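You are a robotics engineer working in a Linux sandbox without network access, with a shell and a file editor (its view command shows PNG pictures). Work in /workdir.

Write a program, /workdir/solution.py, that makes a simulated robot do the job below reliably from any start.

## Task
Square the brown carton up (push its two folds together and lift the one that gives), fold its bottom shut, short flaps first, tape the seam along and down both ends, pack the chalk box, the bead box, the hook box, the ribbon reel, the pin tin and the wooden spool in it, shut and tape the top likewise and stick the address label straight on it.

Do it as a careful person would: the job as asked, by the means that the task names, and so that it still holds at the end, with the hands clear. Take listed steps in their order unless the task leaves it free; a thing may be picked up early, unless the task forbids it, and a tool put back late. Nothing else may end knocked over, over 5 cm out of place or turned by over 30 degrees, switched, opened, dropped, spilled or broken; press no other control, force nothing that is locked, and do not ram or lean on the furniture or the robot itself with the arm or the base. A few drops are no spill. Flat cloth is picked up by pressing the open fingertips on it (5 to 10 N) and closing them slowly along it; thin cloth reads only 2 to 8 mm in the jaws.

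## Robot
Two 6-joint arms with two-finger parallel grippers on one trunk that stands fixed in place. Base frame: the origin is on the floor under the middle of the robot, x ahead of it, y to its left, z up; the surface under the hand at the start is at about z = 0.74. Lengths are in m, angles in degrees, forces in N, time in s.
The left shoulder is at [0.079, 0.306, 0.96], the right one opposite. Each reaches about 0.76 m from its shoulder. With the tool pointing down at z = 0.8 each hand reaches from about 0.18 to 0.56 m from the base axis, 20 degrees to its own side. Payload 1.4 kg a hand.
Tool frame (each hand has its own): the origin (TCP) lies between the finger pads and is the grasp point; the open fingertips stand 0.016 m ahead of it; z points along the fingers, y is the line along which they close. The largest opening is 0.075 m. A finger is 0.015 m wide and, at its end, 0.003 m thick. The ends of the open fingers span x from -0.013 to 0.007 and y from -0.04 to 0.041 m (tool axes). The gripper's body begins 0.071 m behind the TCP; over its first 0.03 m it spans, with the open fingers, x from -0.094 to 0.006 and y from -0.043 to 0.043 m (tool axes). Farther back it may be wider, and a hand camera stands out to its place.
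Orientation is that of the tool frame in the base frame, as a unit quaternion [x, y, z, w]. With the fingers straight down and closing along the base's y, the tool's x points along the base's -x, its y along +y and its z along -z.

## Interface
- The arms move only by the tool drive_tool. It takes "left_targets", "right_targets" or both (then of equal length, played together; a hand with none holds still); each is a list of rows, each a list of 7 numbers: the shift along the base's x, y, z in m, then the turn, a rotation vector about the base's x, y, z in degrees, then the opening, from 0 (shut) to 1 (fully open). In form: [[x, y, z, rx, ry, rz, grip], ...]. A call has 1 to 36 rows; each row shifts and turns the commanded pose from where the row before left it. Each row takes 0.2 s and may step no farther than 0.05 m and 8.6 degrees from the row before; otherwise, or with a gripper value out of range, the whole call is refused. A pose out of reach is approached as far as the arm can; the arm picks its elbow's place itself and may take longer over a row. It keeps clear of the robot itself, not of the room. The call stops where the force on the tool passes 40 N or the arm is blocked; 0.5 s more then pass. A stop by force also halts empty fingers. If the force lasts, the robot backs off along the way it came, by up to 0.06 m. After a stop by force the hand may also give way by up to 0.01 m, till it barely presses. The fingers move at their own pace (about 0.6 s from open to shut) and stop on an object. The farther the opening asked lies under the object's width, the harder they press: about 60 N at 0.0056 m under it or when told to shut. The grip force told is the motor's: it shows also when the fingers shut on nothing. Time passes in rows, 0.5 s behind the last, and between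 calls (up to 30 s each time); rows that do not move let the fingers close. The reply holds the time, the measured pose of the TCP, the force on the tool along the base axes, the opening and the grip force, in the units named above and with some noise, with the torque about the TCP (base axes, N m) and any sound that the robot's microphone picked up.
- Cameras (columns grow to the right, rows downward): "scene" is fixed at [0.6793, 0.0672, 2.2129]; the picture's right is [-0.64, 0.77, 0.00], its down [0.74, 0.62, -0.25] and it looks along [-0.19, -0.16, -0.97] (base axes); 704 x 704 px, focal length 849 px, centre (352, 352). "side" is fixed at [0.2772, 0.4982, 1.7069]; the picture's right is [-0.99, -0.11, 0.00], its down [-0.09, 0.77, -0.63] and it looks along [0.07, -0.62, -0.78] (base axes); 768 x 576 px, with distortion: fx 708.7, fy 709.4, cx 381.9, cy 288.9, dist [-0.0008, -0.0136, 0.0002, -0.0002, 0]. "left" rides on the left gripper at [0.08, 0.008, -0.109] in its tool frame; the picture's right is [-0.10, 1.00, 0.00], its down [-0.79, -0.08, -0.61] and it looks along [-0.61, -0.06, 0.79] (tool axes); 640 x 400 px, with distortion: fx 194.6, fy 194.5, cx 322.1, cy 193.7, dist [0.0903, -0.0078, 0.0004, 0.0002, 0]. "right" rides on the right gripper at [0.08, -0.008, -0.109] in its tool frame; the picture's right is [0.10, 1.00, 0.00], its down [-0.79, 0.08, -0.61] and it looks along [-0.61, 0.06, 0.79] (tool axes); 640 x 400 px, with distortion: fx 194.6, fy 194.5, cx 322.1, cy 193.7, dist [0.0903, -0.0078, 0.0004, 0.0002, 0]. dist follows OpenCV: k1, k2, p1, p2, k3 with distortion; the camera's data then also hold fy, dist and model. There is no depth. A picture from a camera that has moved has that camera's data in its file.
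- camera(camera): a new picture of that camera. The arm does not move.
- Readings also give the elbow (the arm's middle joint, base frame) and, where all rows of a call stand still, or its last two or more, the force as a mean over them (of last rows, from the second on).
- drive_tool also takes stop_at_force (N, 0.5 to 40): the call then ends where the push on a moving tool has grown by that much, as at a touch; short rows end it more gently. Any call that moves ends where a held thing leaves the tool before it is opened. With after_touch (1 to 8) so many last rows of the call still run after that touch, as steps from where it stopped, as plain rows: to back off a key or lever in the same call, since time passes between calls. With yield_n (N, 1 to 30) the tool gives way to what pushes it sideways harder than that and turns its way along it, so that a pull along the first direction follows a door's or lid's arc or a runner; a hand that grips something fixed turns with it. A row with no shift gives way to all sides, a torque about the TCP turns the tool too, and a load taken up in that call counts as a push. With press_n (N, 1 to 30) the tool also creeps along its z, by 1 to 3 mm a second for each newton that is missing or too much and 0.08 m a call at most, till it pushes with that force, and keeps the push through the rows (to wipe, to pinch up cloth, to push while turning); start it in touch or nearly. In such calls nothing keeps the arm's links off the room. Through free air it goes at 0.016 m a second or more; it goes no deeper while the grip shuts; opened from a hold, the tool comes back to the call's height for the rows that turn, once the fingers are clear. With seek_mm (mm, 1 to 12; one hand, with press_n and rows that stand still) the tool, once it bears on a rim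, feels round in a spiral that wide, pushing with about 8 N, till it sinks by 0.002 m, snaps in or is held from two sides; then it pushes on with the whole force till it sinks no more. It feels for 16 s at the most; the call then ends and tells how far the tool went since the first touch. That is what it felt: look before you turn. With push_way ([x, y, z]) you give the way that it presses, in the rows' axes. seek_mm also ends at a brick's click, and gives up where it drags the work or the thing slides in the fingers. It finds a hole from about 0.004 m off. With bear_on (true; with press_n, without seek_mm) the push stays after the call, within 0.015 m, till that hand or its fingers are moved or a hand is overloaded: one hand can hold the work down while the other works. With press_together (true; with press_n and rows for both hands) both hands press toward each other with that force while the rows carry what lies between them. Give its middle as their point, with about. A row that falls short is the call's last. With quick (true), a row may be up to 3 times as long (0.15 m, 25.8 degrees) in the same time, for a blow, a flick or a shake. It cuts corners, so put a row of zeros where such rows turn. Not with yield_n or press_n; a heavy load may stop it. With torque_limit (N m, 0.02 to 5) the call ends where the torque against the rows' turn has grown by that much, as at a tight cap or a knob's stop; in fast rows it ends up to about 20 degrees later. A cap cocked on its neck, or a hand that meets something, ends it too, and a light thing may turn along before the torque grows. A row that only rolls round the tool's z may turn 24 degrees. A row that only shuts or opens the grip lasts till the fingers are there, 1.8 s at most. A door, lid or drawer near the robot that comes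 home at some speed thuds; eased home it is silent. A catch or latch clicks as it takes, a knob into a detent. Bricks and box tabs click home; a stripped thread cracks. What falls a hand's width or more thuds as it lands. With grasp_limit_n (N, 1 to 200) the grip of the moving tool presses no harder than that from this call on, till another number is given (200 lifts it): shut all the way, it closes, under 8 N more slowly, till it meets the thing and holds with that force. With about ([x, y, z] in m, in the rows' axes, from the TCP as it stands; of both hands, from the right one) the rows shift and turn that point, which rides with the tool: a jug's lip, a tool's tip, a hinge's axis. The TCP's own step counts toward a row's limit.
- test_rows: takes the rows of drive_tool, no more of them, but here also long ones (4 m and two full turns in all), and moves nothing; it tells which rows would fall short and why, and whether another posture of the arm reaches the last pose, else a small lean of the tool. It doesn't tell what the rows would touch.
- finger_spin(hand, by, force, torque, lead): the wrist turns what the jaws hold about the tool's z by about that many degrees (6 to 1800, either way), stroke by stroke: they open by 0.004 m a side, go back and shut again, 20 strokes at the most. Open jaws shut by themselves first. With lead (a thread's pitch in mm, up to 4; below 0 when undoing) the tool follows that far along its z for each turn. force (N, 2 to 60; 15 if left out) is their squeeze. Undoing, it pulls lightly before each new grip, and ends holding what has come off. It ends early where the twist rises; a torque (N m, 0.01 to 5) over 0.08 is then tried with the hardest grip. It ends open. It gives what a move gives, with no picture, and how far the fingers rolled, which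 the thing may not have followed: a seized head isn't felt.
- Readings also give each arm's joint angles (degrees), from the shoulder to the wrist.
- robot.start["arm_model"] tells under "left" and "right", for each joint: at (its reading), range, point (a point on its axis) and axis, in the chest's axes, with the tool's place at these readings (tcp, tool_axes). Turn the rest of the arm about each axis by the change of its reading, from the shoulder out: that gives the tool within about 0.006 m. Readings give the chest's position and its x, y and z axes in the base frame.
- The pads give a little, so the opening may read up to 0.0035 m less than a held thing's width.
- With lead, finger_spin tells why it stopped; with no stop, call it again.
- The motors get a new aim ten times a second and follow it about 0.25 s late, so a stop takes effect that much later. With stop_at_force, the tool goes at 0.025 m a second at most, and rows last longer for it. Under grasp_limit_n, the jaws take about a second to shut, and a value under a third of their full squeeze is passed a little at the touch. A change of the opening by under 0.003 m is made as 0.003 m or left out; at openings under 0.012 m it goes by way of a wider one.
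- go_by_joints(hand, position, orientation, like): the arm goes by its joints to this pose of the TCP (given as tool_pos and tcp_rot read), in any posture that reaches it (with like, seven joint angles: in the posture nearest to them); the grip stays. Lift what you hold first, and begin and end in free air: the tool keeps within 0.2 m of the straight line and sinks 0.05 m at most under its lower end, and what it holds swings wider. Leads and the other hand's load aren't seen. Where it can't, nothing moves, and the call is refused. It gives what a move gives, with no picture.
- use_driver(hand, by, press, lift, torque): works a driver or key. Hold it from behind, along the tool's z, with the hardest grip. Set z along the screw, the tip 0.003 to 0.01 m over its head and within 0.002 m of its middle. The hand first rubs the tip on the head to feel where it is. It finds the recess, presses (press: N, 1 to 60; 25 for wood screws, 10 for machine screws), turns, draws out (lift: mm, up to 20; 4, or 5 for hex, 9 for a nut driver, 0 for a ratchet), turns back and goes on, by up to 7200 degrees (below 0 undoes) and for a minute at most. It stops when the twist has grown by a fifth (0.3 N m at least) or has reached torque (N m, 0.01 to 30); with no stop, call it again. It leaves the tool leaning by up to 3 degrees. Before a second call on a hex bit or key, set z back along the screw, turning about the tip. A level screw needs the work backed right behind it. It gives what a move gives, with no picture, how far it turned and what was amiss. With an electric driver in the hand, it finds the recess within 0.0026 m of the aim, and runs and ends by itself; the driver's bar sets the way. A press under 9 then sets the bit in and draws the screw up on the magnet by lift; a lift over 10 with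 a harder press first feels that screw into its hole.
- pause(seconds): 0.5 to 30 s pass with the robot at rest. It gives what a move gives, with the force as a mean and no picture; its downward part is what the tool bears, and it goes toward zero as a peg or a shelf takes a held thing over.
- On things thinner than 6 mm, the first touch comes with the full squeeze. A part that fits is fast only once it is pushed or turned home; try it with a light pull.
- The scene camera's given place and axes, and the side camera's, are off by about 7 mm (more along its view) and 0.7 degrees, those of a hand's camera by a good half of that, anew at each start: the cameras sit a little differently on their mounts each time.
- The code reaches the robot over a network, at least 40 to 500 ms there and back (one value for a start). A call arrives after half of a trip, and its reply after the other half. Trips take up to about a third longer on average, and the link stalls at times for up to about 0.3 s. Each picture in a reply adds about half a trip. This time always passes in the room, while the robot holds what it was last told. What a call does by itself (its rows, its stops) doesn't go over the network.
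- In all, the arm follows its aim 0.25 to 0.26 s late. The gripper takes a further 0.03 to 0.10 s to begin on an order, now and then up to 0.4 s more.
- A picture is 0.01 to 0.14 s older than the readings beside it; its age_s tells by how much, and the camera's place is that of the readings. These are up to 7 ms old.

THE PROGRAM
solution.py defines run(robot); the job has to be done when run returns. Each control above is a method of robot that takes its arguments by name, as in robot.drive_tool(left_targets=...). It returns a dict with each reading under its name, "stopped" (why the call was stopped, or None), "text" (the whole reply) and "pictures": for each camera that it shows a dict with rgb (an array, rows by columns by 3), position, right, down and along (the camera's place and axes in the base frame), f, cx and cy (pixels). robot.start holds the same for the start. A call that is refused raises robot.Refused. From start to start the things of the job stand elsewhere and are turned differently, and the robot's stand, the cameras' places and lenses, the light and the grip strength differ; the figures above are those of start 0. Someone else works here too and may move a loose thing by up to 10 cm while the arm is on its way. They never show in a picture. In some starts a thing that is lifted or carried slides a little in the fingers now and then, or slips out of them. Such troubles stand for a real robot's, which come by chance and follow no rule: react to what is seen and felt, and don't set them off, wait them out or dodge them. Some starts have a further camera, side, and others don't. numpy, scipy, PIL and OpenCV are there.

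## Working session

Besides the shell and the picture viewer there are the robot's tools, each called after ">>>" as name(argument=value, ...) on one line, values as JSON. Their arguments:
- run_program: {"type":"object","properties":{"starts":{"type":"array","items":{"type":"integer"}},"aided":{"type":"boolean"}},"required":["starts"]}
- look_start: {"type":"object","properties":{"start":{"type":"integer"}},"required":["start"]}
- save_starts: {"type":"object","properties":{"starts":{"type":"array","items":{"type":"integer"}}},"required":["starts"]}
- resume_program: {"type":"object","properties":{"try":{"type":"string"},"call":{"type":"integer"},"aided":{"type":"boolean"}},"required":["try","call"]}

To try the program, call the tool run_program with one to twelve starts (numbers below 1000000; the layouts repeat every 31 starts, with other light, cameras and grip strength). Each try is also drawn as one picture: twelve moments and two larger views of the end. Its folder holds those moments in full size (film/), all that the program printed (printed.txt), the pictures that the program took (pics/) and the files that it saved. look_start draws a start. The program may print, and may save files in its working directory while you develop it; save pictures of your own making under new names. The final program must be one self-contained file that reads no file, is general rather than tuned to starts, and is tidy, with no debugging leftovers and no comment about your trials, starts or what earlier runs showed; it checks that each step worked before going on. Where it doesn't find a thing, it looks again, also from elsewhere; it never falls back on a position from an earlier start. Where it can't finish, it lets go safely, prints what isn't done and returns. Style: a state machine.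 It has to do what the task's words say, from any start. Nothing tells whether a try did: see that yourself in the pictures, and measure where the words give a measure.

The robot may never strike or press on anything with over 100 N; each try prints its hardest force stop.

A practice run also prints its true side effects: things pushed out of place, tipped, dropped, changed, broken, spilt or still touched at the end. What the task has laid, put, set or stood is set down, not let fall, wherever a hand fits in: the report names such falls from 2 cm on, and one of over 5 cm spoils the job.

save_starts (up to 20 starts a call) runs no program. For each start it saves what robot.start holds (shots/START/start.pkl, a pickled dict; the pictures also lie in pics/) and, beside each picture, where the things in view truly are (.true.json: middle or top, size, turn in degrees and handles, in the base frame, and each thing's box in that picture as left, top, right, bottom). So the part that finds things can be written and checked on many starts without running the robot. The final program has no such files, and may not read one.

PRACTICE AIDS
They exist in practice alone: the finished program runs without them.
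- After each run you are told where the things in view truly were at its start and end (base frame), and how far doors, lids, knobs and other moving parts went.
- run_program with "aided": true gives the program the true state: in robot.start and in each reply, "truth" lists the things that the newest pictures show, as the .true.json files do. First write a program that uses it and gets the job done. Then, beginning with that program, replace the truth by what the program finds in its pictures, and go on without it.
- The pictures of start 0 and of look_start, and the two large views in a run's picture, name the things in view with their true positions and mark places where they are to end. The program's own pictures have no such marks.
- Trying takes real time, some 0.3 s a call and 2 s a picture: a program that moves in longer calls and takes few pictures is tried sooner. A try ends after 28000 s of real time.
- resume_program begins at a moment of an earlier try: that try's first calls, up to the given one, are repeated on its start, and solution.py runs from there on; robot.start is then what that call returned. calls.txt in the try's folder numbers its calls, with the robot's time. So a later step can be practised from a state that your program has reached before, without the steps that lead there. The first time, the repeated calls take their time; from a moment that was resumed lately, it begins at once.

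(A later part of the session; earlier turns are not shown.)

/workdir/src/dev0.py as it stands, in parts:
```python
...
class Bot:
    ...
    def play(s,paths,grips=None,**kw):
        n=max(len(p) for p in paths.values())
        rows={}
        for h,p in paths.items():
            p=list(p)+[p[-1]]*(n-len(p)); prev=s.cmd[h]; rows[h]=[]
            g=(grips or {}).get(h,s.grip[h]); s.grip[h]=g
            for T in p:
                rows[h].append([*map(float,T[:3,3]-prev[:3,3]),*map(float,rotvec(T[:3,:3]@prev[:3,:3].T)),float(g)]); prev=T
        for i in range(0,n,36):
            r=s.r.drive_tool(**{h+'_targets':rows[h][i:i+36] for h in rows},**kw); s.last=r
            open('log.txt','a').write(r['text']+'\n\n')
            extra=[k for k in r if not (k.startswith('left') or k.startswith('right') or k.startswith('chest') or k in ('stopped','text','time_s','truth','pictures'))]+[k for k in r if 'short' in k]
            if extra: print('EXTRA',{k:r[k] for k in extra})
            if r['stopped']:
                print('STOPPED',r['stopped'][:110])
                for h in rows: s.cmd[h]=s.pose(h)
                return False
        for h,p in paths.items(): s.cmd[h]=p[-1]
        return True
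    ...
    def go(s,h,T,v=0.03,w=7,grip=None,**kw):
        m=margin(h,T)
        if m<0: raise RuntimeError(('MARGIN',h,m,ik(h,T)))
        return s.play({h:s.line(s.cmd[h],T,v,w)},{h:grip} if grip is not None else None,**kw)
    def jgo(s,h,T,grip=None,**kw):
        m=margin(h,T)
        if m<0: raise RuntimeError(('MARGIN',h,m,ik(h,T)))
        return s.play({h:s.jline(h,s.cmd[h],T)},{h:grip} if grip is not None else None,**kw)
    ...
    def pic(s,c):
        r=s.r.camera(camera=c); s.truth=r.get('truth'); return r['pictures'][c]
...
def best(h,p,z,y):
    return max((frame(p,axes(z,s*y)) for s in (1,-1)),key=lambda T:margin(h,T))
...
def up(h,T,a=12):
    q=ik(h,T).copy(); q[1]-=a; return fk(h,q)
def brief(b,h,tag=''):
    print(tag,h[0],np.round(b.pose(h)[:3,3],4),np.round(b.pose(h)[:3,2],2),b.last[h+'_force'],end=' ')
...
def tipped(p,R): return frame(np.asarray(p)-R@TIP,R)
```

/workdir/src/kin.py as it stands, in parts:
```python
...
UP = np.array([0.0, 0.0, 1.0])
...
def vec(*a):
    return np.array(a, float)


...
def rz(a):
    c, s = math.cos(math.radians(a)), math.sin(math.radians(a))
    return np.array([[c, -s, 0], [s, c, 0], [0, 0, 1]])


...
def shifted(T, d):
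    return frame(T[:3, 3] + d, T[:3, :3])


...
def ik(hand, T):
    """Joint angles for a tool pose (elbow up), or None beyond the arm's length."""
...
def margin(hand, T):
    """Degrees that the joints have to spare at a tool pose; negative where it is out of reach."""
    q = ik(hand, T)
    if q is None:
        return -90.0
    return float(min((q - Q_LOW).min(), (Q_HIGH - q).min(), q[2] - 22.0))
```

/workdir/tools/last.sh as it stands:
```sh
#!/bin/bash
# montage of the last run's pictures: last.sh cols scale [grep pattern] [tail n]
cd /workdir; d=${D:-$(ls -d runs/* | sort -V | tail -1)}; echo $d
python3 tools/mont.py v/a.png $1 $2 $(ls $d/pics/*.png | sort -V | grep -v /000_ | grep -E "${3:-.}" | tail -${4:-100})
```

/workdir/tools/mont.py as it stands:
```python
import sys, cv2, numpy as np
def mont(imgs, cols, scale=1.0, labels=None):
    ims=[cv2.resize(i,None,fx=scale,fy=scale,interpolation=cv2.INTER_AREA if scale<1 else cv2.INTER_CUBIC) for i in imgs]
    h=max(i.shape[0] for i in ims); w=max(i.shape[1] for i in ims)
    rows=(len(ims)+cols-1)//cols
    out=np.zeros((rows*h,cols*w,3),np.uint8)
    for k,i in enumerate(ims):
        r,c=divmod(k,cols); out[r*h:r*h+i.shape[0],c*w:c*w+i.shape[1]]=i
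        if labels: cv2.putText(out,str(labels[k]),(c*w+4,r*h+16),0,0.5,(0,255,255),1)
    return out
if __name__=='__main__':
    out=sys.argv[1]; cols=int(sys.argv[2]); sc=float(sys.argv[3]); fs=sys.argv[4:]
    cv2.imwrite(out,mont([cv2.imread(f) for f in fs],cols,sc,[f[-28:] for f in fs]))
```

```bash
cd /workdir; python3 - <<'E'
s=open('src/dev0.py').read()
s=s.replace("""            if r['stopped']:
                print('STOPPED',r['stopped'][:110])""","""            short=[l for l in r['text'].split('\\n') if 'out of reach' in l]
            if short: raise RuntimeError(short)
            if r['stopped']:
                print('STOPPED',r['stopped'][:110])""")
open('src/dev0.py','w').write(s)
E
cat > solution.py <<'E'
import sys; sys.path.insert(0,'/workdir/src')
from dev0 import *
def run(robot):
    b=Bot(robot)
    c=vec(0.431,-0.122,0.74); e=rz(-86)@vec(1,0,0); f=np.cross(UP,e)
    TR=best('right',c+0.29*e+0.04*UP,-UP-0.2*e+0.1*f,e)
    b.jgo('right',up('right',TR),grip=0); b.jgo('right',TR)
    b.go('right',shifted(b.cmd['right'],-0.05*UP),v=0.003,stop_at_force=4); brief(b,'right')
    R=best('left',c+0.04*e-0.06*f+0.02*UP,-UP+0.35*f+0.25*e,e)[:3,:3]
    TL=tipped(c+0.04*e-0.068*f+0.04*UP,R); print(margin('left',TL),ik('left',TL))
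    b.jgo('left',up('left',TL),grip=0); b.jgo('left',TL); b.pic('left')
    b.go('left',shifted(b.cmd['left'],-0.05*UP),v=0.003,stop_at_force=4); brief(b,'left'); b.pic('left')
E
```

```text
(no output)
```

>>> run_program(starts=[16], aided=true)

```text
start 16: the program ran to its end; ended at 15 s after 8 calls; force stops 0; side effects: np carton left bottom is still touched; picture: runs/015_start16/film.png
truly, at the start (base frame, m): brown carton middle [0.431, -0.122, 0.742], turned -86.0 degrees; chalk box middle [0.266, 0.022, 0.752], turned -166.0 degrees; brown carton inside top [0.387, -0.125, 0.818], turned -86.0 degrees; bead box middle [0.279, 0.111, 0.757], turned 15.0 degrees; hook box middle [0.496, 0.079, 0.75], turned 34.0 degrees; ribbon reel middle [0.31, 0.235, 0.754], turned 18.0 degrees; pin tin middle [0.382, 0.17, 0.753], turned -86.0 degrees; wooden spool middle [0.418, 0.228, 0.76], turned -174.0 degrees; address label middle [0.594, 0.14, 0.815], turned -86.0 degrees; brown carton left bottom flap middle [0.344, -0.093, 0.748], turned to 0.0 degrees (shut 90.0, open 0.0); brown carton front bottom flap middle [0.343, -0.128, 0.742], turned to 0.0 degrees (shut 90.0, open 0.0); spool rod middle [0.377, 0.305, 0.794], turned -86.0 degrees; brown carton left wall middle [0.429, -0.087, 0.748], turned to 2.0 degrees (shut 90.0, open 0.0); brown carton back bottom flap middle [0.353, -0.278, 0.751], turned to 0.0 degrees (shut 90.0, open 0.0); cone holder middle [0.284, 0.294, 0.757], turned -86.0 degrees; spool rod middle [0.418, 0.308, 0.794], turned -86.0 degrees
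truly, at the end (base frame, m): brown carton middle [0.431, -0.122, 0.742], turned -86.0 degrees; chalk box middle [0.266, 0.022, 0.752], turned -166.0 degrees; brown carton inside top [0.387, -0.125, 0.818], turned -86.0 degrees; bead box middle [0.279, 0.111, 0.757], turned 15.0 degrees; hook box middle [0.496, 0.079, 0.75], turned 34.0 degrees; ribbon reel middle [0.31, 0.235, 0.754], turned 18.0 degrees; pin tin middle [0.382, 0.17, 0.753], turned -86.0 degrees; wooden spool middle [0.418, 0.228, 0.76], turned -174.0 degrees; address label middle [0.594, 0.14, 0.815], turned -86.0 degrees; brown carton front bottom flap middle [0.343, -0.128, 0.742], turned to -0.0 degrees (shut 90.0, open 0.0); brown carton left bottom flap middle [0.344, -0.093, 0.748], turned to 0.4 degrees (shut 90.0, open 0.0); brown carton left wall middle [0.429, -0.087, 0.748], turned to 2.0 degrees (shut 90.0, open 0.0); brown carton right wall middle [0.444, -0.307, 0.744], turned to 2.0 degrees (shut 90.0, open 0.0); red tape gun middle [0.483, -0.52, 0.769], turned 14.0 degrees; brown carton back bottom flap middle [0.353, -0.278, 0.751], turned to 0.0 degrees (shut 90.0, open 0.0); brown carton right bottom flap middle [0.36, -0.313, 0.744], turned to -0.0 degrees (shut 90.0, open 0.0)
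truly, parts that move: brown carton left bottom flap turns from 90 (shut) to 0 (open) degrees: 0 at the start, 0 to 0.4 on the way, 0.4 at the end; brown carton front bottom flap turns from 90 (shut) to 0 (open) degrees: 0 at the start, 0 to 0 on the way, -0 at the end; brown carton left wall turns from 90 (shut) to 0 (open) degrees: 2 at the start, 2 to 2 on the way, 2 at the end; brown carton back bottom flap turns from 90 (shut) to 0 (open) degrees: 0 at the start, 0 to 0 on the way, 0 at the end; brown carton back wall turns from 90 (shut) to 0 (open) degrees: 178 at the start, 178 to 178 on the way, 178 at the end; brown carton back top flap turns from 90 (shut) to 0 (open) degrees: 0 at the start, 0 to 0 on the way, 0 at the end; brown carton front top flap turns from 90 (shut) to 0 (open) degrees: 0 at the start, 0 to 0 on the way, 0 at the end; brown carton right bottom flap turns from 90 (shut) to 0 (open) degrees: -0 at the start, -0 to -0 on the way, -0 at the end
EXTRA {'stopped in row 11 (right hand)': "the force on the tool changed by as much as was asked; the commanded pose now lies on the row's line, as far along as the tool got"}
STOPPED stopped in row 11 (right hand): the force on the tool changed by as much as was asked; the commanded pose now 
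 r [ 0.451  -0.4124  0.7561] [ 0.09  0.2  -0.98] [1.0, -0.8, 2.8] 39.7967141032488 [-56.12925022  57.91416392  61.7967141   38.92847658   9.46395762
 -56.0742485 ]
EXTRA {'stopped in row 9 (left hand)': "the force on the tool changed by as much as was asked; the commanded pose now lies on the row's line, as far along as the tool got"}
STOPPED stopped in row 9 (left hand): the force on the tool changed by as much as was asked; the commanded pose now li
 l [ 0.3594 -0.1644  0.7765] [ 0.33 -0.21 -0.92] [0.9, -0.4, 2.6]
```

```bash
cd /workdir; tools/last.sh 2 1.4 left
```

```text
runs/015_start16
```

View /workdir/v/a.png

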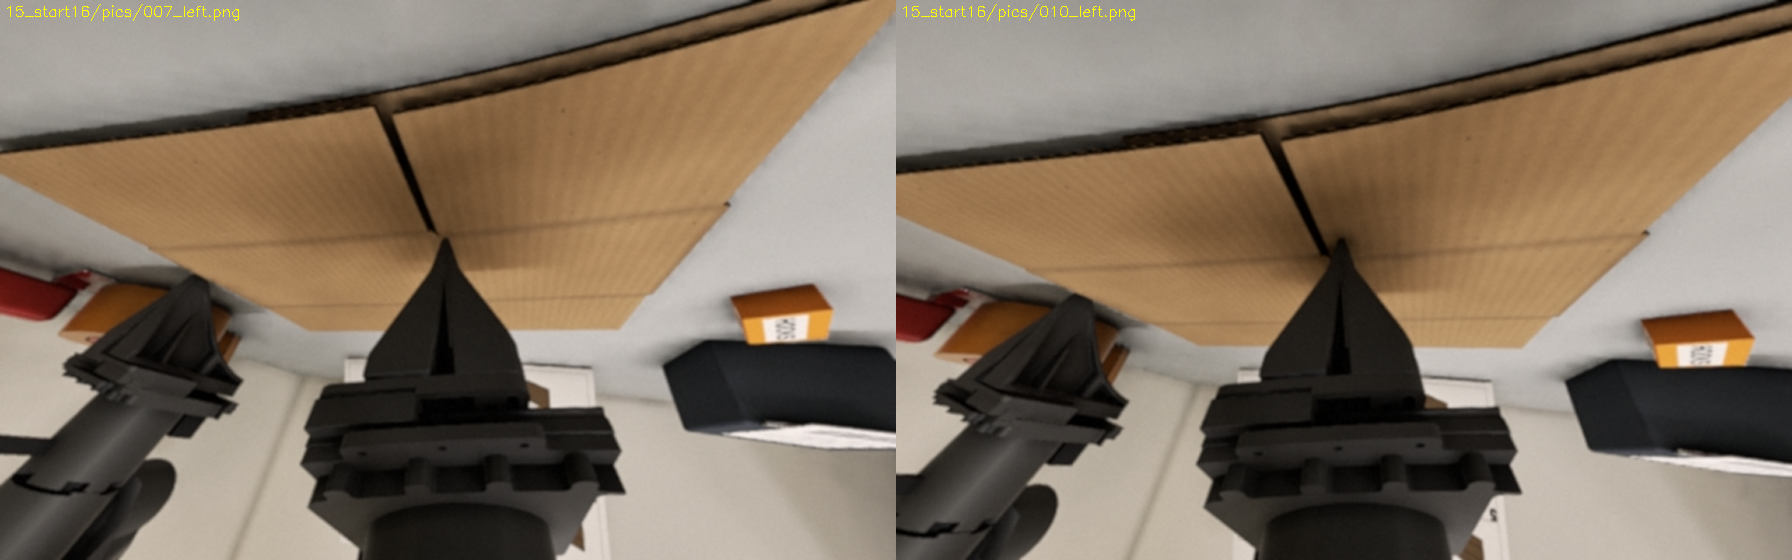

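```bash
cd /workdir; cat src/dev0.py; cat solution.py; ls runs
```

```text
from kin import *
import json
class Bot:
    def __init__(s, robot):
        s.r=robot; s.last=robot.start
        if 'left_tool_pos' not in s.last: s.last=robot.pause(seconds=0.5)
        s.cmd={h:s.pose(h) for h in HANDS}
        s.grip={h:min(1,max(0,s.last[h+'_grip_width']/0.075)) for h in HANDS}
        s.n=0
    def pose(s,h): return frame(s.last[h+'_tool_pos'],Rot.from_quat(s.last[h+'_tcp_rot']).as_matrix())
    def q(s,h): return joints_of(h,s.last[h+'_joint angles'])
    def play(s,paths,grips=None,**kw):
        n=max(len(p) for p in paths.values())
        rows={}
        for h,p in paths.items():
            p=list(p)+[p[-1]]*(n-len(p)); prev=s.cmd[h]; rows[h]=[]
            g=(grips or {}).get(h,s.grip[h]); s.grip[h]=g
            for T in p:
                rows[h].append([*map(float,T[:3,3]-prev[:3,3]),*map(float,rotvec(T[:3,:3]@prev[:3,:3].T)),float(g)]); prev=T
        for i in range(0,n,36):
            r=s.r.drive_tool(**{h+'_targets':rows[h][i:i+36] for h in rows},**kw); s.last=r
            open('log.txt','a').write(r['text']+'\n\n')
            extra=[k for k in r if not (k.startswith('left') or k.startswith('right') or k.startswith('chest') or k in ('stopped','text','time_s','truth','pictures'))]+[k for k in r if 'short' in k]
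            if extra: print('EXTRA',{k:r[k] for k in extra})
            short=[l for l in r['text'].split('\n') if 'out of reach' in l]
            if short: raise RuntimeError(short)
            if r['stopped']:
                print('STOPPED',r['stopped'][:110])
                for h in rows: s.cmd[h]=s.pose(h)
                return False
        for h,p in paths.items(): s.cmd[h]=p[-1]
        return True
    def line(s,A,B,v=0.03,w=7):
        d,a=gap(A,B); n=max(1,int(math.ceil(max(d/v,a/w)-1e-6)))
        return [blend(A,B,(i+1)/n) for i in range(n)]
    def jline(s,h,A,B,v=0.035,w=7):
        qa,qb=ik(h,A),ik(h,B); n=1
        while True:
            P=[fk(h,qa+(qb-qa)*i/n) for i in range(n+1)]
            if all(gap(a,b)[0]<=v and gap(a,b)[1]<=w for a,b in zip(P,P[1:])): return P[1:]
            n+=1
    def go(s,h,T,v=0.03,w=7,grip=None,**kw):
        m=margin(h,T)
        if m<0: raise RuntimeError(('MARGIN',h,m,ik(h,T)))
        return s.play({h:s.line(s.cmd[h],T,v,w)},{h:grip} if grip is not None else None,**kw)
    def jgo(s,h,T,grip=None,**kw):
        m=margin(h,T)
        if m<0: raise RuntimeError(('MARGIN',h,m,ik(h,T)))
        return s.play({h:s.jline(h,s.cmd[h],T)},{h:grip} if grip is not None else None,**kw)
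    def set(s,h,g,**kw): return s.play({h:[s.cmd[h]]},{h:g},**kw)
    def pic(s,c):
        r=s.r.camera(camera=c); s.truth=r.get('truth'); return r['pictures'][c]
    def show(s,tag='',hands=HANDS):
        for h in hands:
            e=s.pose(h)[:3,3]-s.cmd[h][:3,3]
            print(tag,h,'t',s.last['time_s'],'p',np.round(s.pose(h)[:3,3],4),'err mm',np.round(e*1000,1),'deg',np.round(rotvec(s.pose(h)[:3,:3]@s.cmd[h][:3,:3].T),1),'F',s.last[h+'_force'],'T',s.last[h+'_torque'],'w',s.last[h+'_grip_width'],'q',np.round(s.q(h)))
CAM={'left':(vec(0.08,0.008,-0.109),vec(-0.10,1,0),vec(-0.61,-0.06,0.79)),'right':(vec(0.08,-0.008,-0.109),vec(0.10,1,0),vec(-0.61,0.06,0.79))}
def look(h,target,eye,tilt=0,rolls=range(-180,180,10)):
    """tool pose with camera at eye, target seen 'tilt' degrees above picture centre"""
    p,r,a=CAM[h]; Rc=axes(a,r)
    d=unit(np.asarray(target)-eye); best=None
    y0=unit(np.cross(d,[0.3,0.1,1]))
    for ro in rolls:
        R=axes(d,turn(d,ro)@y0)@ry(-tilt)@Rc.T
        T=frame(eye-R@p,R); m=min(margin(h,T),15)
        ch=chain(h,ik(h,T)) if m>-80 else None
        if ch is None: continue
        sc=m+100*min(T[2,3],0.86)*3
        if best is None or sc>best[0]: best=(sc,T,m)
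    return best[1],best[2]
def truth(b,pat='carton'):
    for t in b.truth or []:
        if pat in t['name']:
            print('   ',t['name'].replace('brown carton','C'),t.get('centre',t.get('top')),t.get('now',''),t.get('yaw',''),t.get('tilt',''),end=';')
    print()

def best(h,p,z,y):
    return max((frame(p,axes(z,s*y)) for s in (1,-1)),key=lambda T:margin(h,T))
def servo(b,h,T,n=3):
    for i in range(n):
        b.go(h,shifted(b.cmd[h],T[:3,3]-b.pose(h)[:3,3]))
def up(h,T,a=12):
    q=ik(h,T).copy(); q[1]-=a; return fk(h,q)
def brief(b,h,tag=''):
    print(tag,h[0],np.round(b.pose(h)[:3,3],4),np.round(b.pose(h)[:3,2],2),b.last[h+'_force'],end=' ')
TIP=vec(0,0,0.016)
def tipped(p,R): return frame(np.asarray(p)-R@TIP,R)
import sys; sys.path.insert(0,'/workdir/src')
from dev0 import *
def run(robot):
    b=Bot(robot)
    c=vec(0.431,-0.122,0.74); e=rz(-86)@vec(1,0,0); f=np.cross(UP,e)
    TR=best('right',c+0.29*e+0.04*UP,-UP-0.2*e+0.1*f,e)
    b.jgo('right',up('right',TR),grip=0); b.jgo('right',TR)
    b.go('right',shifted(b.cmd['right'],-0.05*UP),v=0.003,stop_at_force=4); brief(b,'right')
    R=best('left',c+0.04*e-0.06*f+0.02*UP,-UP+0.35*f+0.25*e,e)[:3,:3]
    TL=tipped(c+0.04*e-0.068*f+0.04*UP,R); print(margin('left',TL),ik('left',TL))
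    b.jgo('left',up('left',TL),grip=0); b.jgo('left',TL); b.pic('left')
    b.go('left',shifted(b.cmd['left'],-0.05*UP),v=0.003,stop_at_force=4); brief(b,'left'); b.pic('left')
003_start3
004_start3
005_start3
006_start3
007_start22
008_start16
009_start16
010_start16
011_start16
012_start16
013_start16
014_start16
015_start16
```

```bash
cd /workdir; cat src/kin.py; cat tools/last.sh; cat tools/ortho.py; cat tools/mont.py; nproc; free -g
```

```text
import math
import numpy as np
import cv2
from scipy.spatial.transform import Rotation as Rot

TABLE = 0.74
UP = np.array([0.0, 0.0, 1.0])
HANDS = ('left', 'right')
SIDE = {'left': 1.0, 'right': -1.0}
Q_LOW = np.array([-148.0, -88.0, 2.0, -88.0, -88.0, -118.0])
Q_HIGH = np.array([148.0, 118.0, 175.0, 88.0, 88.0, 118.0])
UPPER, FORE, WRIST, HAND, CRANK = 0.264, (0.245, 0.06), 0.074, 0.1663, 0.044
TOOL_IN_WRIST = np.array([[0.0, 0.0, 1.0], [0.0, 1.0, 0.0], [-1.0, 0.0, 0.0]])


def vec(*a):
    return np.array(a, float)


def unit(v):
    v = np.asarray(v, float)
    return v / np.linalg.norm(v)


def rx(a):
    c, s = math.cos(math.radians(a)), math.sin(math.radians(a))
    return np.array([[1, 0, 0], [0, c, -s], [0, s, c]])


def ry(a):
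    c, s = math.cos(math.radians(a)), math.sin(math.radians(a))
    return np.array([[c, 0, s], [0, 1, 0], [-s, 0, c]])


def rz(a):
    c, s = math.cos(math.radians(a)), math.sin(math.radians(a))
    return np.array([[c, -s, 0], [s, c, 0], [0, 0, 1]])


def turn(axis, angle):
    return Rot.from_rotvec(unit(axis) * math.radians(angle)).as_matrix()


def rotvec(R):
    return np.degrees(Rot.from_matrix(R).as_rotvec())


def wrap(a, period=360.0):
    return (a + period / 2) % period - period / 2


def frame(p=(0, 0, 0), R=None):
    T = np.eye(4)
    T[:3, 3] = p
    if R is not None:
        T[:3, :3] = R
    return T


def inv(T):
    return frame(-T[:3, :3].T @ T[:3, 3], T[:3, :3].T)


def apply(T, P):
    return np.asarray(P, float) @ T[:3, :3].T + T[:3, 3]


def shifted(T, d):
    return frame(T[:3, 3] + d, T[:3, :3])


def axes(z, y):
    """Tool orientation with its z along z and its y as near to y as may be."""
    z = unit(z)
    y = unit(np.asarray(y, float) - z * np.dot(y, z))
    return np.column_stack([np.cross(y, z), y, z])


def blend(A, B, s):
    w = Rot.from_matrix(B[:3, :3] @ A[:3, :3].T).as_rotvec()
    return frame(A[:3, 3] + s * (B[:3, 3] - A[:3, 3]), Rot.from_rotvec(w * s).as_matrix() @ A[:3, :3])


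def gap(A, B):
    return np.linalg.norm(B[:3, 3] - A[:3, 3]), np.linalg.norm(rotvec(B[:3, :3] @ A[:3, :3].T))


def arm_base(hand):
    return vec(0.06, 0.3 * SIDE[hand], 0.96)


def joints_of(hand, angles):
    """The six joint angles, with the same senses for both arms, from a reading."""
    s = -SIDE[hand]
    a = angles
    return vec(s * a[0], a[1], a[3], a[4], -s * (a[5] - 90), s * a[6])


def chain(hand, q):
    """Frames of shoulder, elbow, wrist pitch, wrist yaw and tool."""
    shoulder = frame(arm_base(hand), rz(q[0])) @ frame((0.02, 0, 0), ry(q[1]))
    elbow = shoulder @ frame((0, 0, UPPER), ry(q[2] - 90))
    pitch = elbow @ frame((FORE[0], 0, FORE[1]), ry(q[3]))
    yaw = pitch @ frame((WRIST, 0, 0), rz(q[4]))
    tool = yaw @ frame(R=rx(q[5])) @ frame((HAND, 0, -CRANK), TOOL_IN_WRIST)
    return shoulder, elbow, pitch, yaw, tool


def fk(hand, q):
    return chain(hand, q)[-1]


def ik(hand, T):
    """Joint angles for a tool pose (elbow up), or None beyond the arm's length."""
    R = T[:3, :3]
    w = T[:3, 3] - HAND * R[:, 2] - CRANK * R[:, 0] - arm_base(hand)
    q1 = math.degrees(math.atan2(w[1], w[0]))
    M = rz(-q1) @ R @ TOOL_IN_WRIST.T
    q5 = math.degrees(math.asin(max(-1.0, min(1.0, M[1, 0]))))
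    pitch = math.atan2(-M[2, 0], M[0, 0])
    if pitch < -math.pi / 2:
        pitch += 2 * math.pi
    N = rz(-q5) @ ry(-math.degrees(pitch)) @ M
    q6 = math.degrees(math.atan2(N[2, 1], N[1, 1]))
    r = math.hypot(w[0], w[1]) - 0.02 - WRIST * math.cos(pitch)
    z = w[2] + WRIST * math.sin(pitch)
    fore = math.hypot(*FORE)
    c = (r * r + z * z - UPPER ** 2 - fore ** 2) / (2 * UPPER * fore)
    if abs(c) > 1:
        return None
    bend = math.acos(c)
    q2 = math.degrees(math.atan2(r, z) - math.atan2(fore * math.sin(bend), UPPER + fore * c))
    q3 = math.degrees(bend + math.atan2(FORE[1], FORE[0]))
    return vec(q1, q2, q3, math.degrees(pitch) - q2 - q3 + 90, q5, q6)


def margin(hand, T):
    """Degrees that the joints have to spare at a tool pose; negative where it is out of reach."""
    q = ik(hand, T)
    if q is None:
        return -90.0
    return float(min((q - Q_LOW).min(), (Q_HIGH - q).min(), q[2] - 22.0))
#!/bin/bash
# montage of the last run's pictures: last.sh cols scale [grep pattern] [tail n]
cd /workdir; d=${D:-$(ls -d runs/* | sort -V | tail -1)}; echo $d
python3 tools/mont.py v/a.png $1 $2 $(ls $d/pics/*.png | sort -V | grep -v /000_ | grep -E "${3:-.}" | tail -${4:-100})
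import pickle, numpy as np, cv2, sys, json
sys.path.insert(0,'/workdir/tools')
from mont import mont
def project(pic,P):
    P=np.asarray(P,float); d=P-np.asarray(pic['position'])
    z=d@np.asarray(pic['along']); x=d@np.asarray(pic['right'])/z; y=d@np.asarray(pic['down'])/z
    if 'dist' in pic:
        k1,k2,p1,p2,k3=pic['dist']; r2=x*x+y*y; f=1+k1*r2+k2*r2*r2+k3*r2**3
        x,y=x*f+2*p1*x*y+p2*(r2+2*x*x), y*f+p1*(r2+2*y*y)+2*p2*x*y
        bad=(r2>6)|(z<=0.005); x=np.where(bad,1e3,x)
    return np.stack([pic['cx']+pic['f']*x,pic['cy']+pic.get('fy',pic['f'])*y],-1)
def ortho(pic,z=0.74,x=(0.1,1.0),y=(-0.85,0.5),res=0.002):
    xs=np.arange(x[1],x[0],-res); ys=np.arange(y[1],y[0],-res)
    X,Y=np.meshgrid(xs,ys,indexing='ij')
    uv=project(pic,np.stack([X,Y,np.full_like(X,z)],-1)).astype(np.float32)
    return cv2.remap(pic['rgb'],uv[...,0]-0.5,uv[...,1]-0.5,cv2.INTER_CUBIC)
def loadpic(path):
    p=json.load(open(path.replace('.png','.json'))); p['rgb']=cv2.imread(path)[...,::-1].copy()
    for k in ('position','right','down','along'): p[k]=np.array(p[k])
    return p
if __name__=='__main__':
    ims=[];lab=[]
    for s in map(int,sys.argv[2:]):
        st=pickle.load(open(f'shots/{s}/start.pkl','rb'))
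        o=ortho(st['pictures']['scene'],res=0.0025)[...,::-1].copy()
        for yy in (0.306,-0.306,0):
            cv2.circle(o,(int((0.5-yy)/0.0025),int((1.0-0.1)/0.0025)-3),4,(0,255,0),-1)
        for xx in (0.3,0.5,0.7): cv2.line(o,(0,int((1-xx)/0.0025)),(12,int((1-xx)/0.0025)),(0,255,0),1)
        ims.append(o); lab.append(s)
    cv2.imwrite(sys.argv[1],mont(ims,3,1,lab))
import sys, cv2, numpy as np
def mont(imgs, cols, scale=1.0, labels=None):
    ims=[cv2.resize(i,None,fx=scale,fy=scale,interpolation=cv2.INTER_AREA if scale<1 else cv2.INTER_CUBIC) for i in imgs]
    h=max(i.shape[0] for i in ims); w=max(i.shape[1] for i in ims)
    rows=(len(ims)+cols-1)//cols
    out=np.zeros((rows*h,cols*w,3),np.uint8)
    for k,i in enumerate(ims):
        r,c=divmod(k,cols); out[r*h:r*h+i.shape[0],c*w:c*w+i.shape[1]]=i
        if labels: cv2.putText(out,str(labels[k]),(c*w+4,r*h+16),0,0.5,(0,255,255),1)
    return out
if __name__=='__main__':
    out=sys.argv[1]; cols=int(sys.argv[2]); sc=float(sys.argv[3]); fs=sys.argv[4:]
    cv2.imwrite(out,mont([cv2.imread(f) for f in fs],cols,sc,[f[-28:] for f in fs]))
2
               total        used        free      shared  buff/cache   available
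Mem:               3           0           3           0           0           3
Swap:              0           0           0
```

View /workdir/start0/pics/000_scene.png

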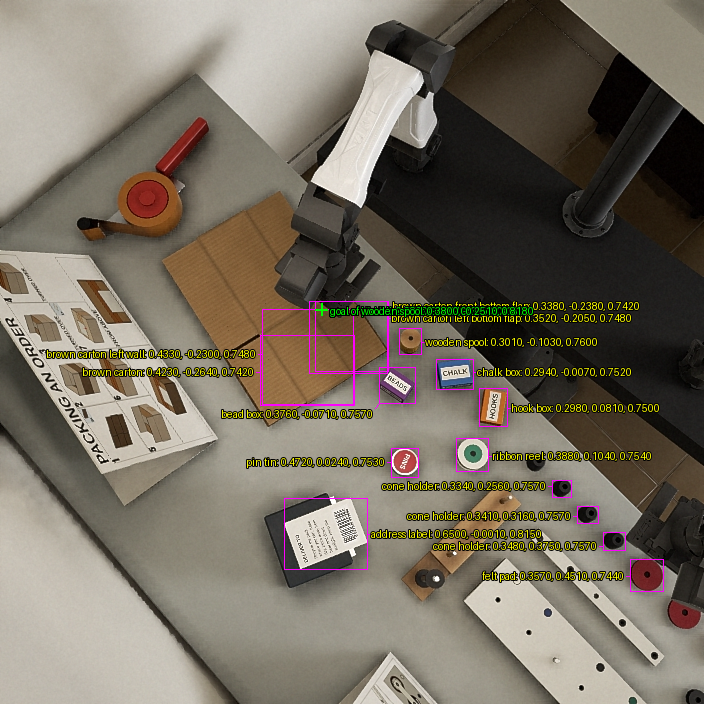

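View /workdir/start0/pics/000_side.png

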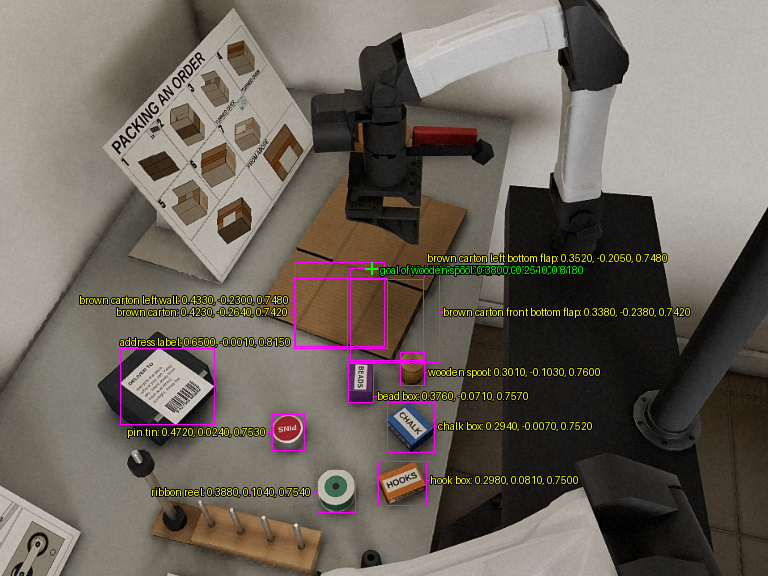

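```bash
cd /workdir; cat runs/015_start16/calls.txt | cut -c1-200; cat runs/015_start16/printed.txt; ls runs/015_start16/pics; tools/last.sh 2 1
```

```text
1 3.1 s drive_tool
2 4.5 s drive_tool
3 7.4 s drive_tool
4 10.2 s drive_tool
5 11.8 s drive_tool
6 12.1 s camera
7 14.8 s drive_tool
8 15.1 s camera
EXTRA {'stopped in row 11 (right hand)': "the force on the tool changed by as much as was asked; the commanded pose now lies on the row's line, as far along as the tool got"}
STOPPED stopped in row 11 (right hand): the force on the tool changed by as much as was asked; the commanded pose now 
 r [ 0.451  -0.4124  0.7561] [ 0.09  0.2  -0.98] [1.0, -0.8, 2.8] 39.7967141032488 [-56.12925022  57.91416392  61.7967141   38.92847658   9.46395762
 -56.0742485 ]
EXTRA {'stopped in row 9 (left hand)': "the force on the tool changed by as much as was asked; the commanded pose now lies on the row's line, as far along as the tool got"}
STOPPED stopped in row 9 (left hand): the force on the tool changed by as much as was asked; the commanded pose now li
 l [ 0.3594 -0.1644  0.7765] [ 0.33 -0.21 -0.92] [0.9, -0.4, 2.6] 000_left.json
000_left.png
000_right.json
000_right.png
000_scene.json
000_scene.png
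000_side.json
000_side.png
007_left.json
007_left.png
010_left.json
010_left.png
runs/015_start16
```

View /workdir/v/a.png

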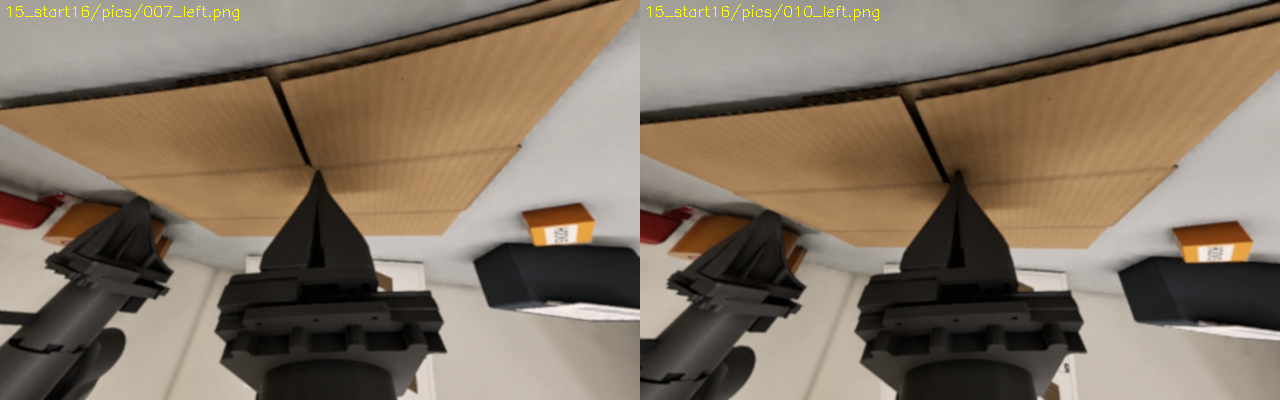

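```bash
cd /workdir; python3 - <<'E'
import json
for f in ['shots/16/pics/000_scene.true.json','shots/16/pics/000_side.true.json']:
    try:
        d=json.load(open(f))
        for t in (d if isinstance(d,list) else d.get('things',d)):
            if 'carton' in str(t) or 'gun' in str(t) or 'label' in str(t): print(t)
    except Exception as ex: print(ex)
E
ls shots/16 shots/16/pics
```

```text
{'name': 'brown carton', 'centre': [0.431, -0.122, 0.742], 'size': [0.22, 0.101, 0.004], 'yaw': -86.0, 'tilt': 0, 'foot_top_z': [0.74, 0.743]}
{'name': 'brown carton inside', 'top': [0.387, -0.125, 0.818], 'size': [0.208, 0.138], 'yaw': -86.0}
{'name': 'address label', 'centre': [0.594, 0.14, 0.815], 'size': [0.076, 0.114, 0.0], 'yaw': -86.0, 'tilt': 0, 'foot_top_z': [0.814, 0.816], 'box': [327, 490, 415, 578]}
{'name': 'brown carton left bottom flap', 'centre': [0.344, -0.093, 0.748], 'handles': [[0.316, -0.119, 0.749]], 'moves': 'turns', 'axis': [0.07, -1.0, 0.03], 'pivot': [0.382, -0.09, 0.748], 'now': 0.0, 'shut_open': [90.0, 0.0], 'box': [361, 302, 451, 376]}
{'name': 'brown carton front bottom flap', 'centre': [0.343, -0.128, 0.742], 'handles': [[0.311, -0.095, 0.742]], 'moves': 'turns', 'axis': [-0.07, 1.0, 0.0], 'pivot': [0.381, -0.126, 0.742], 'now': 0.0, 'shut_open': [90.0, 0.0], 'box': [362, 301, 452, 373]}
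{'name': 'brown carton left wall', 'centre': [0.429, -0.087, 0.748], 'moves': 'turns', 'axis': [-1.0, -0.07, 0.0], 'pivot': [0.434, -0.162, 0.749], 'now': 2.0, 'shut_open': [90.0, 0.0], 'box': [317, 310, 418, 414]}
{'name': 'brown carton back bottom flap', 'centre': [0.353, -0.278, 0.751], 'handles': [[0.326, -0.315, 0.751]], 'moves': 'turns', 'axis': [0.07, -1.0, 0.0], 'pivot': [0.391, -0.275, 0.751], 'now': 0.0, 'shut_open': [90.0, 0.0], 'box': [280, 189, 353, 286]}
{'name': 'brown carton', 'centre': [0.431, -0.122, 0.742], 'size': [0.22, 0.101, 0.004], 'yaw': -86.0, 'tilt': 0, 'foot_top_z': [0.74, 0.743], 'box': [332, 299, 401, 334]}
{'name': 'brown carton inside', 'top': [0.387, -0.125, 0.818], 'size': [0.208, 0.138], 'yaw': -86.0}
{'name': 'address label', 'centre': [0.594, 0.14, 0.815], 'size': [0.076, 0.114, 0.0], 'yaw': -86.0, 'tilt': 0, 'foot_top_z': [0.814, 0.816], 'box': [215, 299, 279, 329]}
{'name': 'brown carton left bottom flap', 'centre': [0.344, -0.093, 0.748], 'handles': [[0.316, -0.119, 0.749]], 'moves': 'turns', 'axis': [0.07, -1.0, 0.03], 'pivot': [0.382, -0.09, 0.748], 'now': 0.0, 'shut_open': [90.0, 0.0], 'box': [371, 299, 407, 340]}
{'name': 'brown carton front bottom flap', 'centre': [0.343, -0.128, 0.742], 'handles': [[0.311, -0.095, 0.742]], 'moves': 'turns', 'axis': [-0.07, 1.0, 0.0], 'pivot': [0.381, -0.126, 0.742], 'now': 0.0, 'shut_open': [90.0, 0.0], 'box': [373, 299, 407, 342]}
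{'name': 'brown carton left wall', 'centre': [0.429, -0.087, 0.748], 'moves': 'turns', 'axis': [-1.0, -0.07, 0.0], 'pivot': [0.434, -0.162, 0.749], 'now': 2.0, 'shut_open': [90.0, 0.0], 'box': [333, 289, 398, 333]}
{'name': 'brown carton back bottom flap', 'centre': [0.353, -0.278, 0.751], 'handles': [[0.326, -0.315, 0.751]], 'moves': 'turns', 'axis': [0.07, -1.0, 0.0], 'pivot': [0.391, -0.275, 0.751], 'now': 0.0, 'shut_open': [90.0, 0.0], 'box': [401, 259, 461, 299]}
shots/16:
pics
start.pkl

shots/16/pics:
000_left.json
000_left.png
000_left.true.json
000_right.json
000_right.png
000_right.true.json
000_scene.json
000_scene.png
000_scene.true.json
000_side.json
000_side.png
000_side.true.json
```

```bash
cd /workdir; python3 - <<'E'
s=open('src/dev0.py').read()
a=s.index("            extra=[k"); b=s.index("            short=[l")
s=s[:a]+s[b:]
s=s.replace("r['stopped'][:110]","r['stopped'][:60]")
s+='''
def walls(b):
    print(' | '.join(t['name'].replace('brown carton','C').replace(' flap','').replace('bottom','b').replace('top','t')+' '+str(t.get('now',''))+(' %s y%s t%s'%(t['centre'],t.get('yaw'),t.get('tilt')) if t['name']=='brown carton' else '') for t in b.truth or [] if 'carton' in t['name'] and 'inside' not in t['name']))
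'''
open('src/dev0.py','w').write(s)
E
cat > solution.py <<'E'
import sys; sys.path.insert(0,'/workdir/src')
from dev0 import *
def run(robot):
    b=Bot(robot)
    c=vec(0.431,-0.122,0.74); e=rz(-86)@vec(1,0,0); f=np.cross(UP,e)
    b.go('left',shifted(b.cmd['left'],-0.006*UP),v=0.003); brief(b,'left')
    for i in range(3):
        b.go('left',shifted(b.cmd['left'],0.004*e),v=0.002); brief(b,'left'); print()
    b.go('left',shifted(b.cmd['left'],-0.006*UP),v=0.003); brief(b,'left'); print()
    b.pic('left')
    b.go('right',shifted(b.cmd['right'],-0.04*e),v=0.003,stop_at_force=5); brief(b,'right'); print()
    b.go('right',shifted(b.cmd['right'],-0.01*e),v=0.003); brief(b,'right'); print()
    b.pic('left'); walls(b)
    for i in range(3):
        b.go('right',shifted(b.cmd['right'],0.012*UP-0.003*e),v=0.003); brief(b,'right');brief(b,'left'); print()
        b.pic('left'); walls(b)
E
```

```text
(no output)
```

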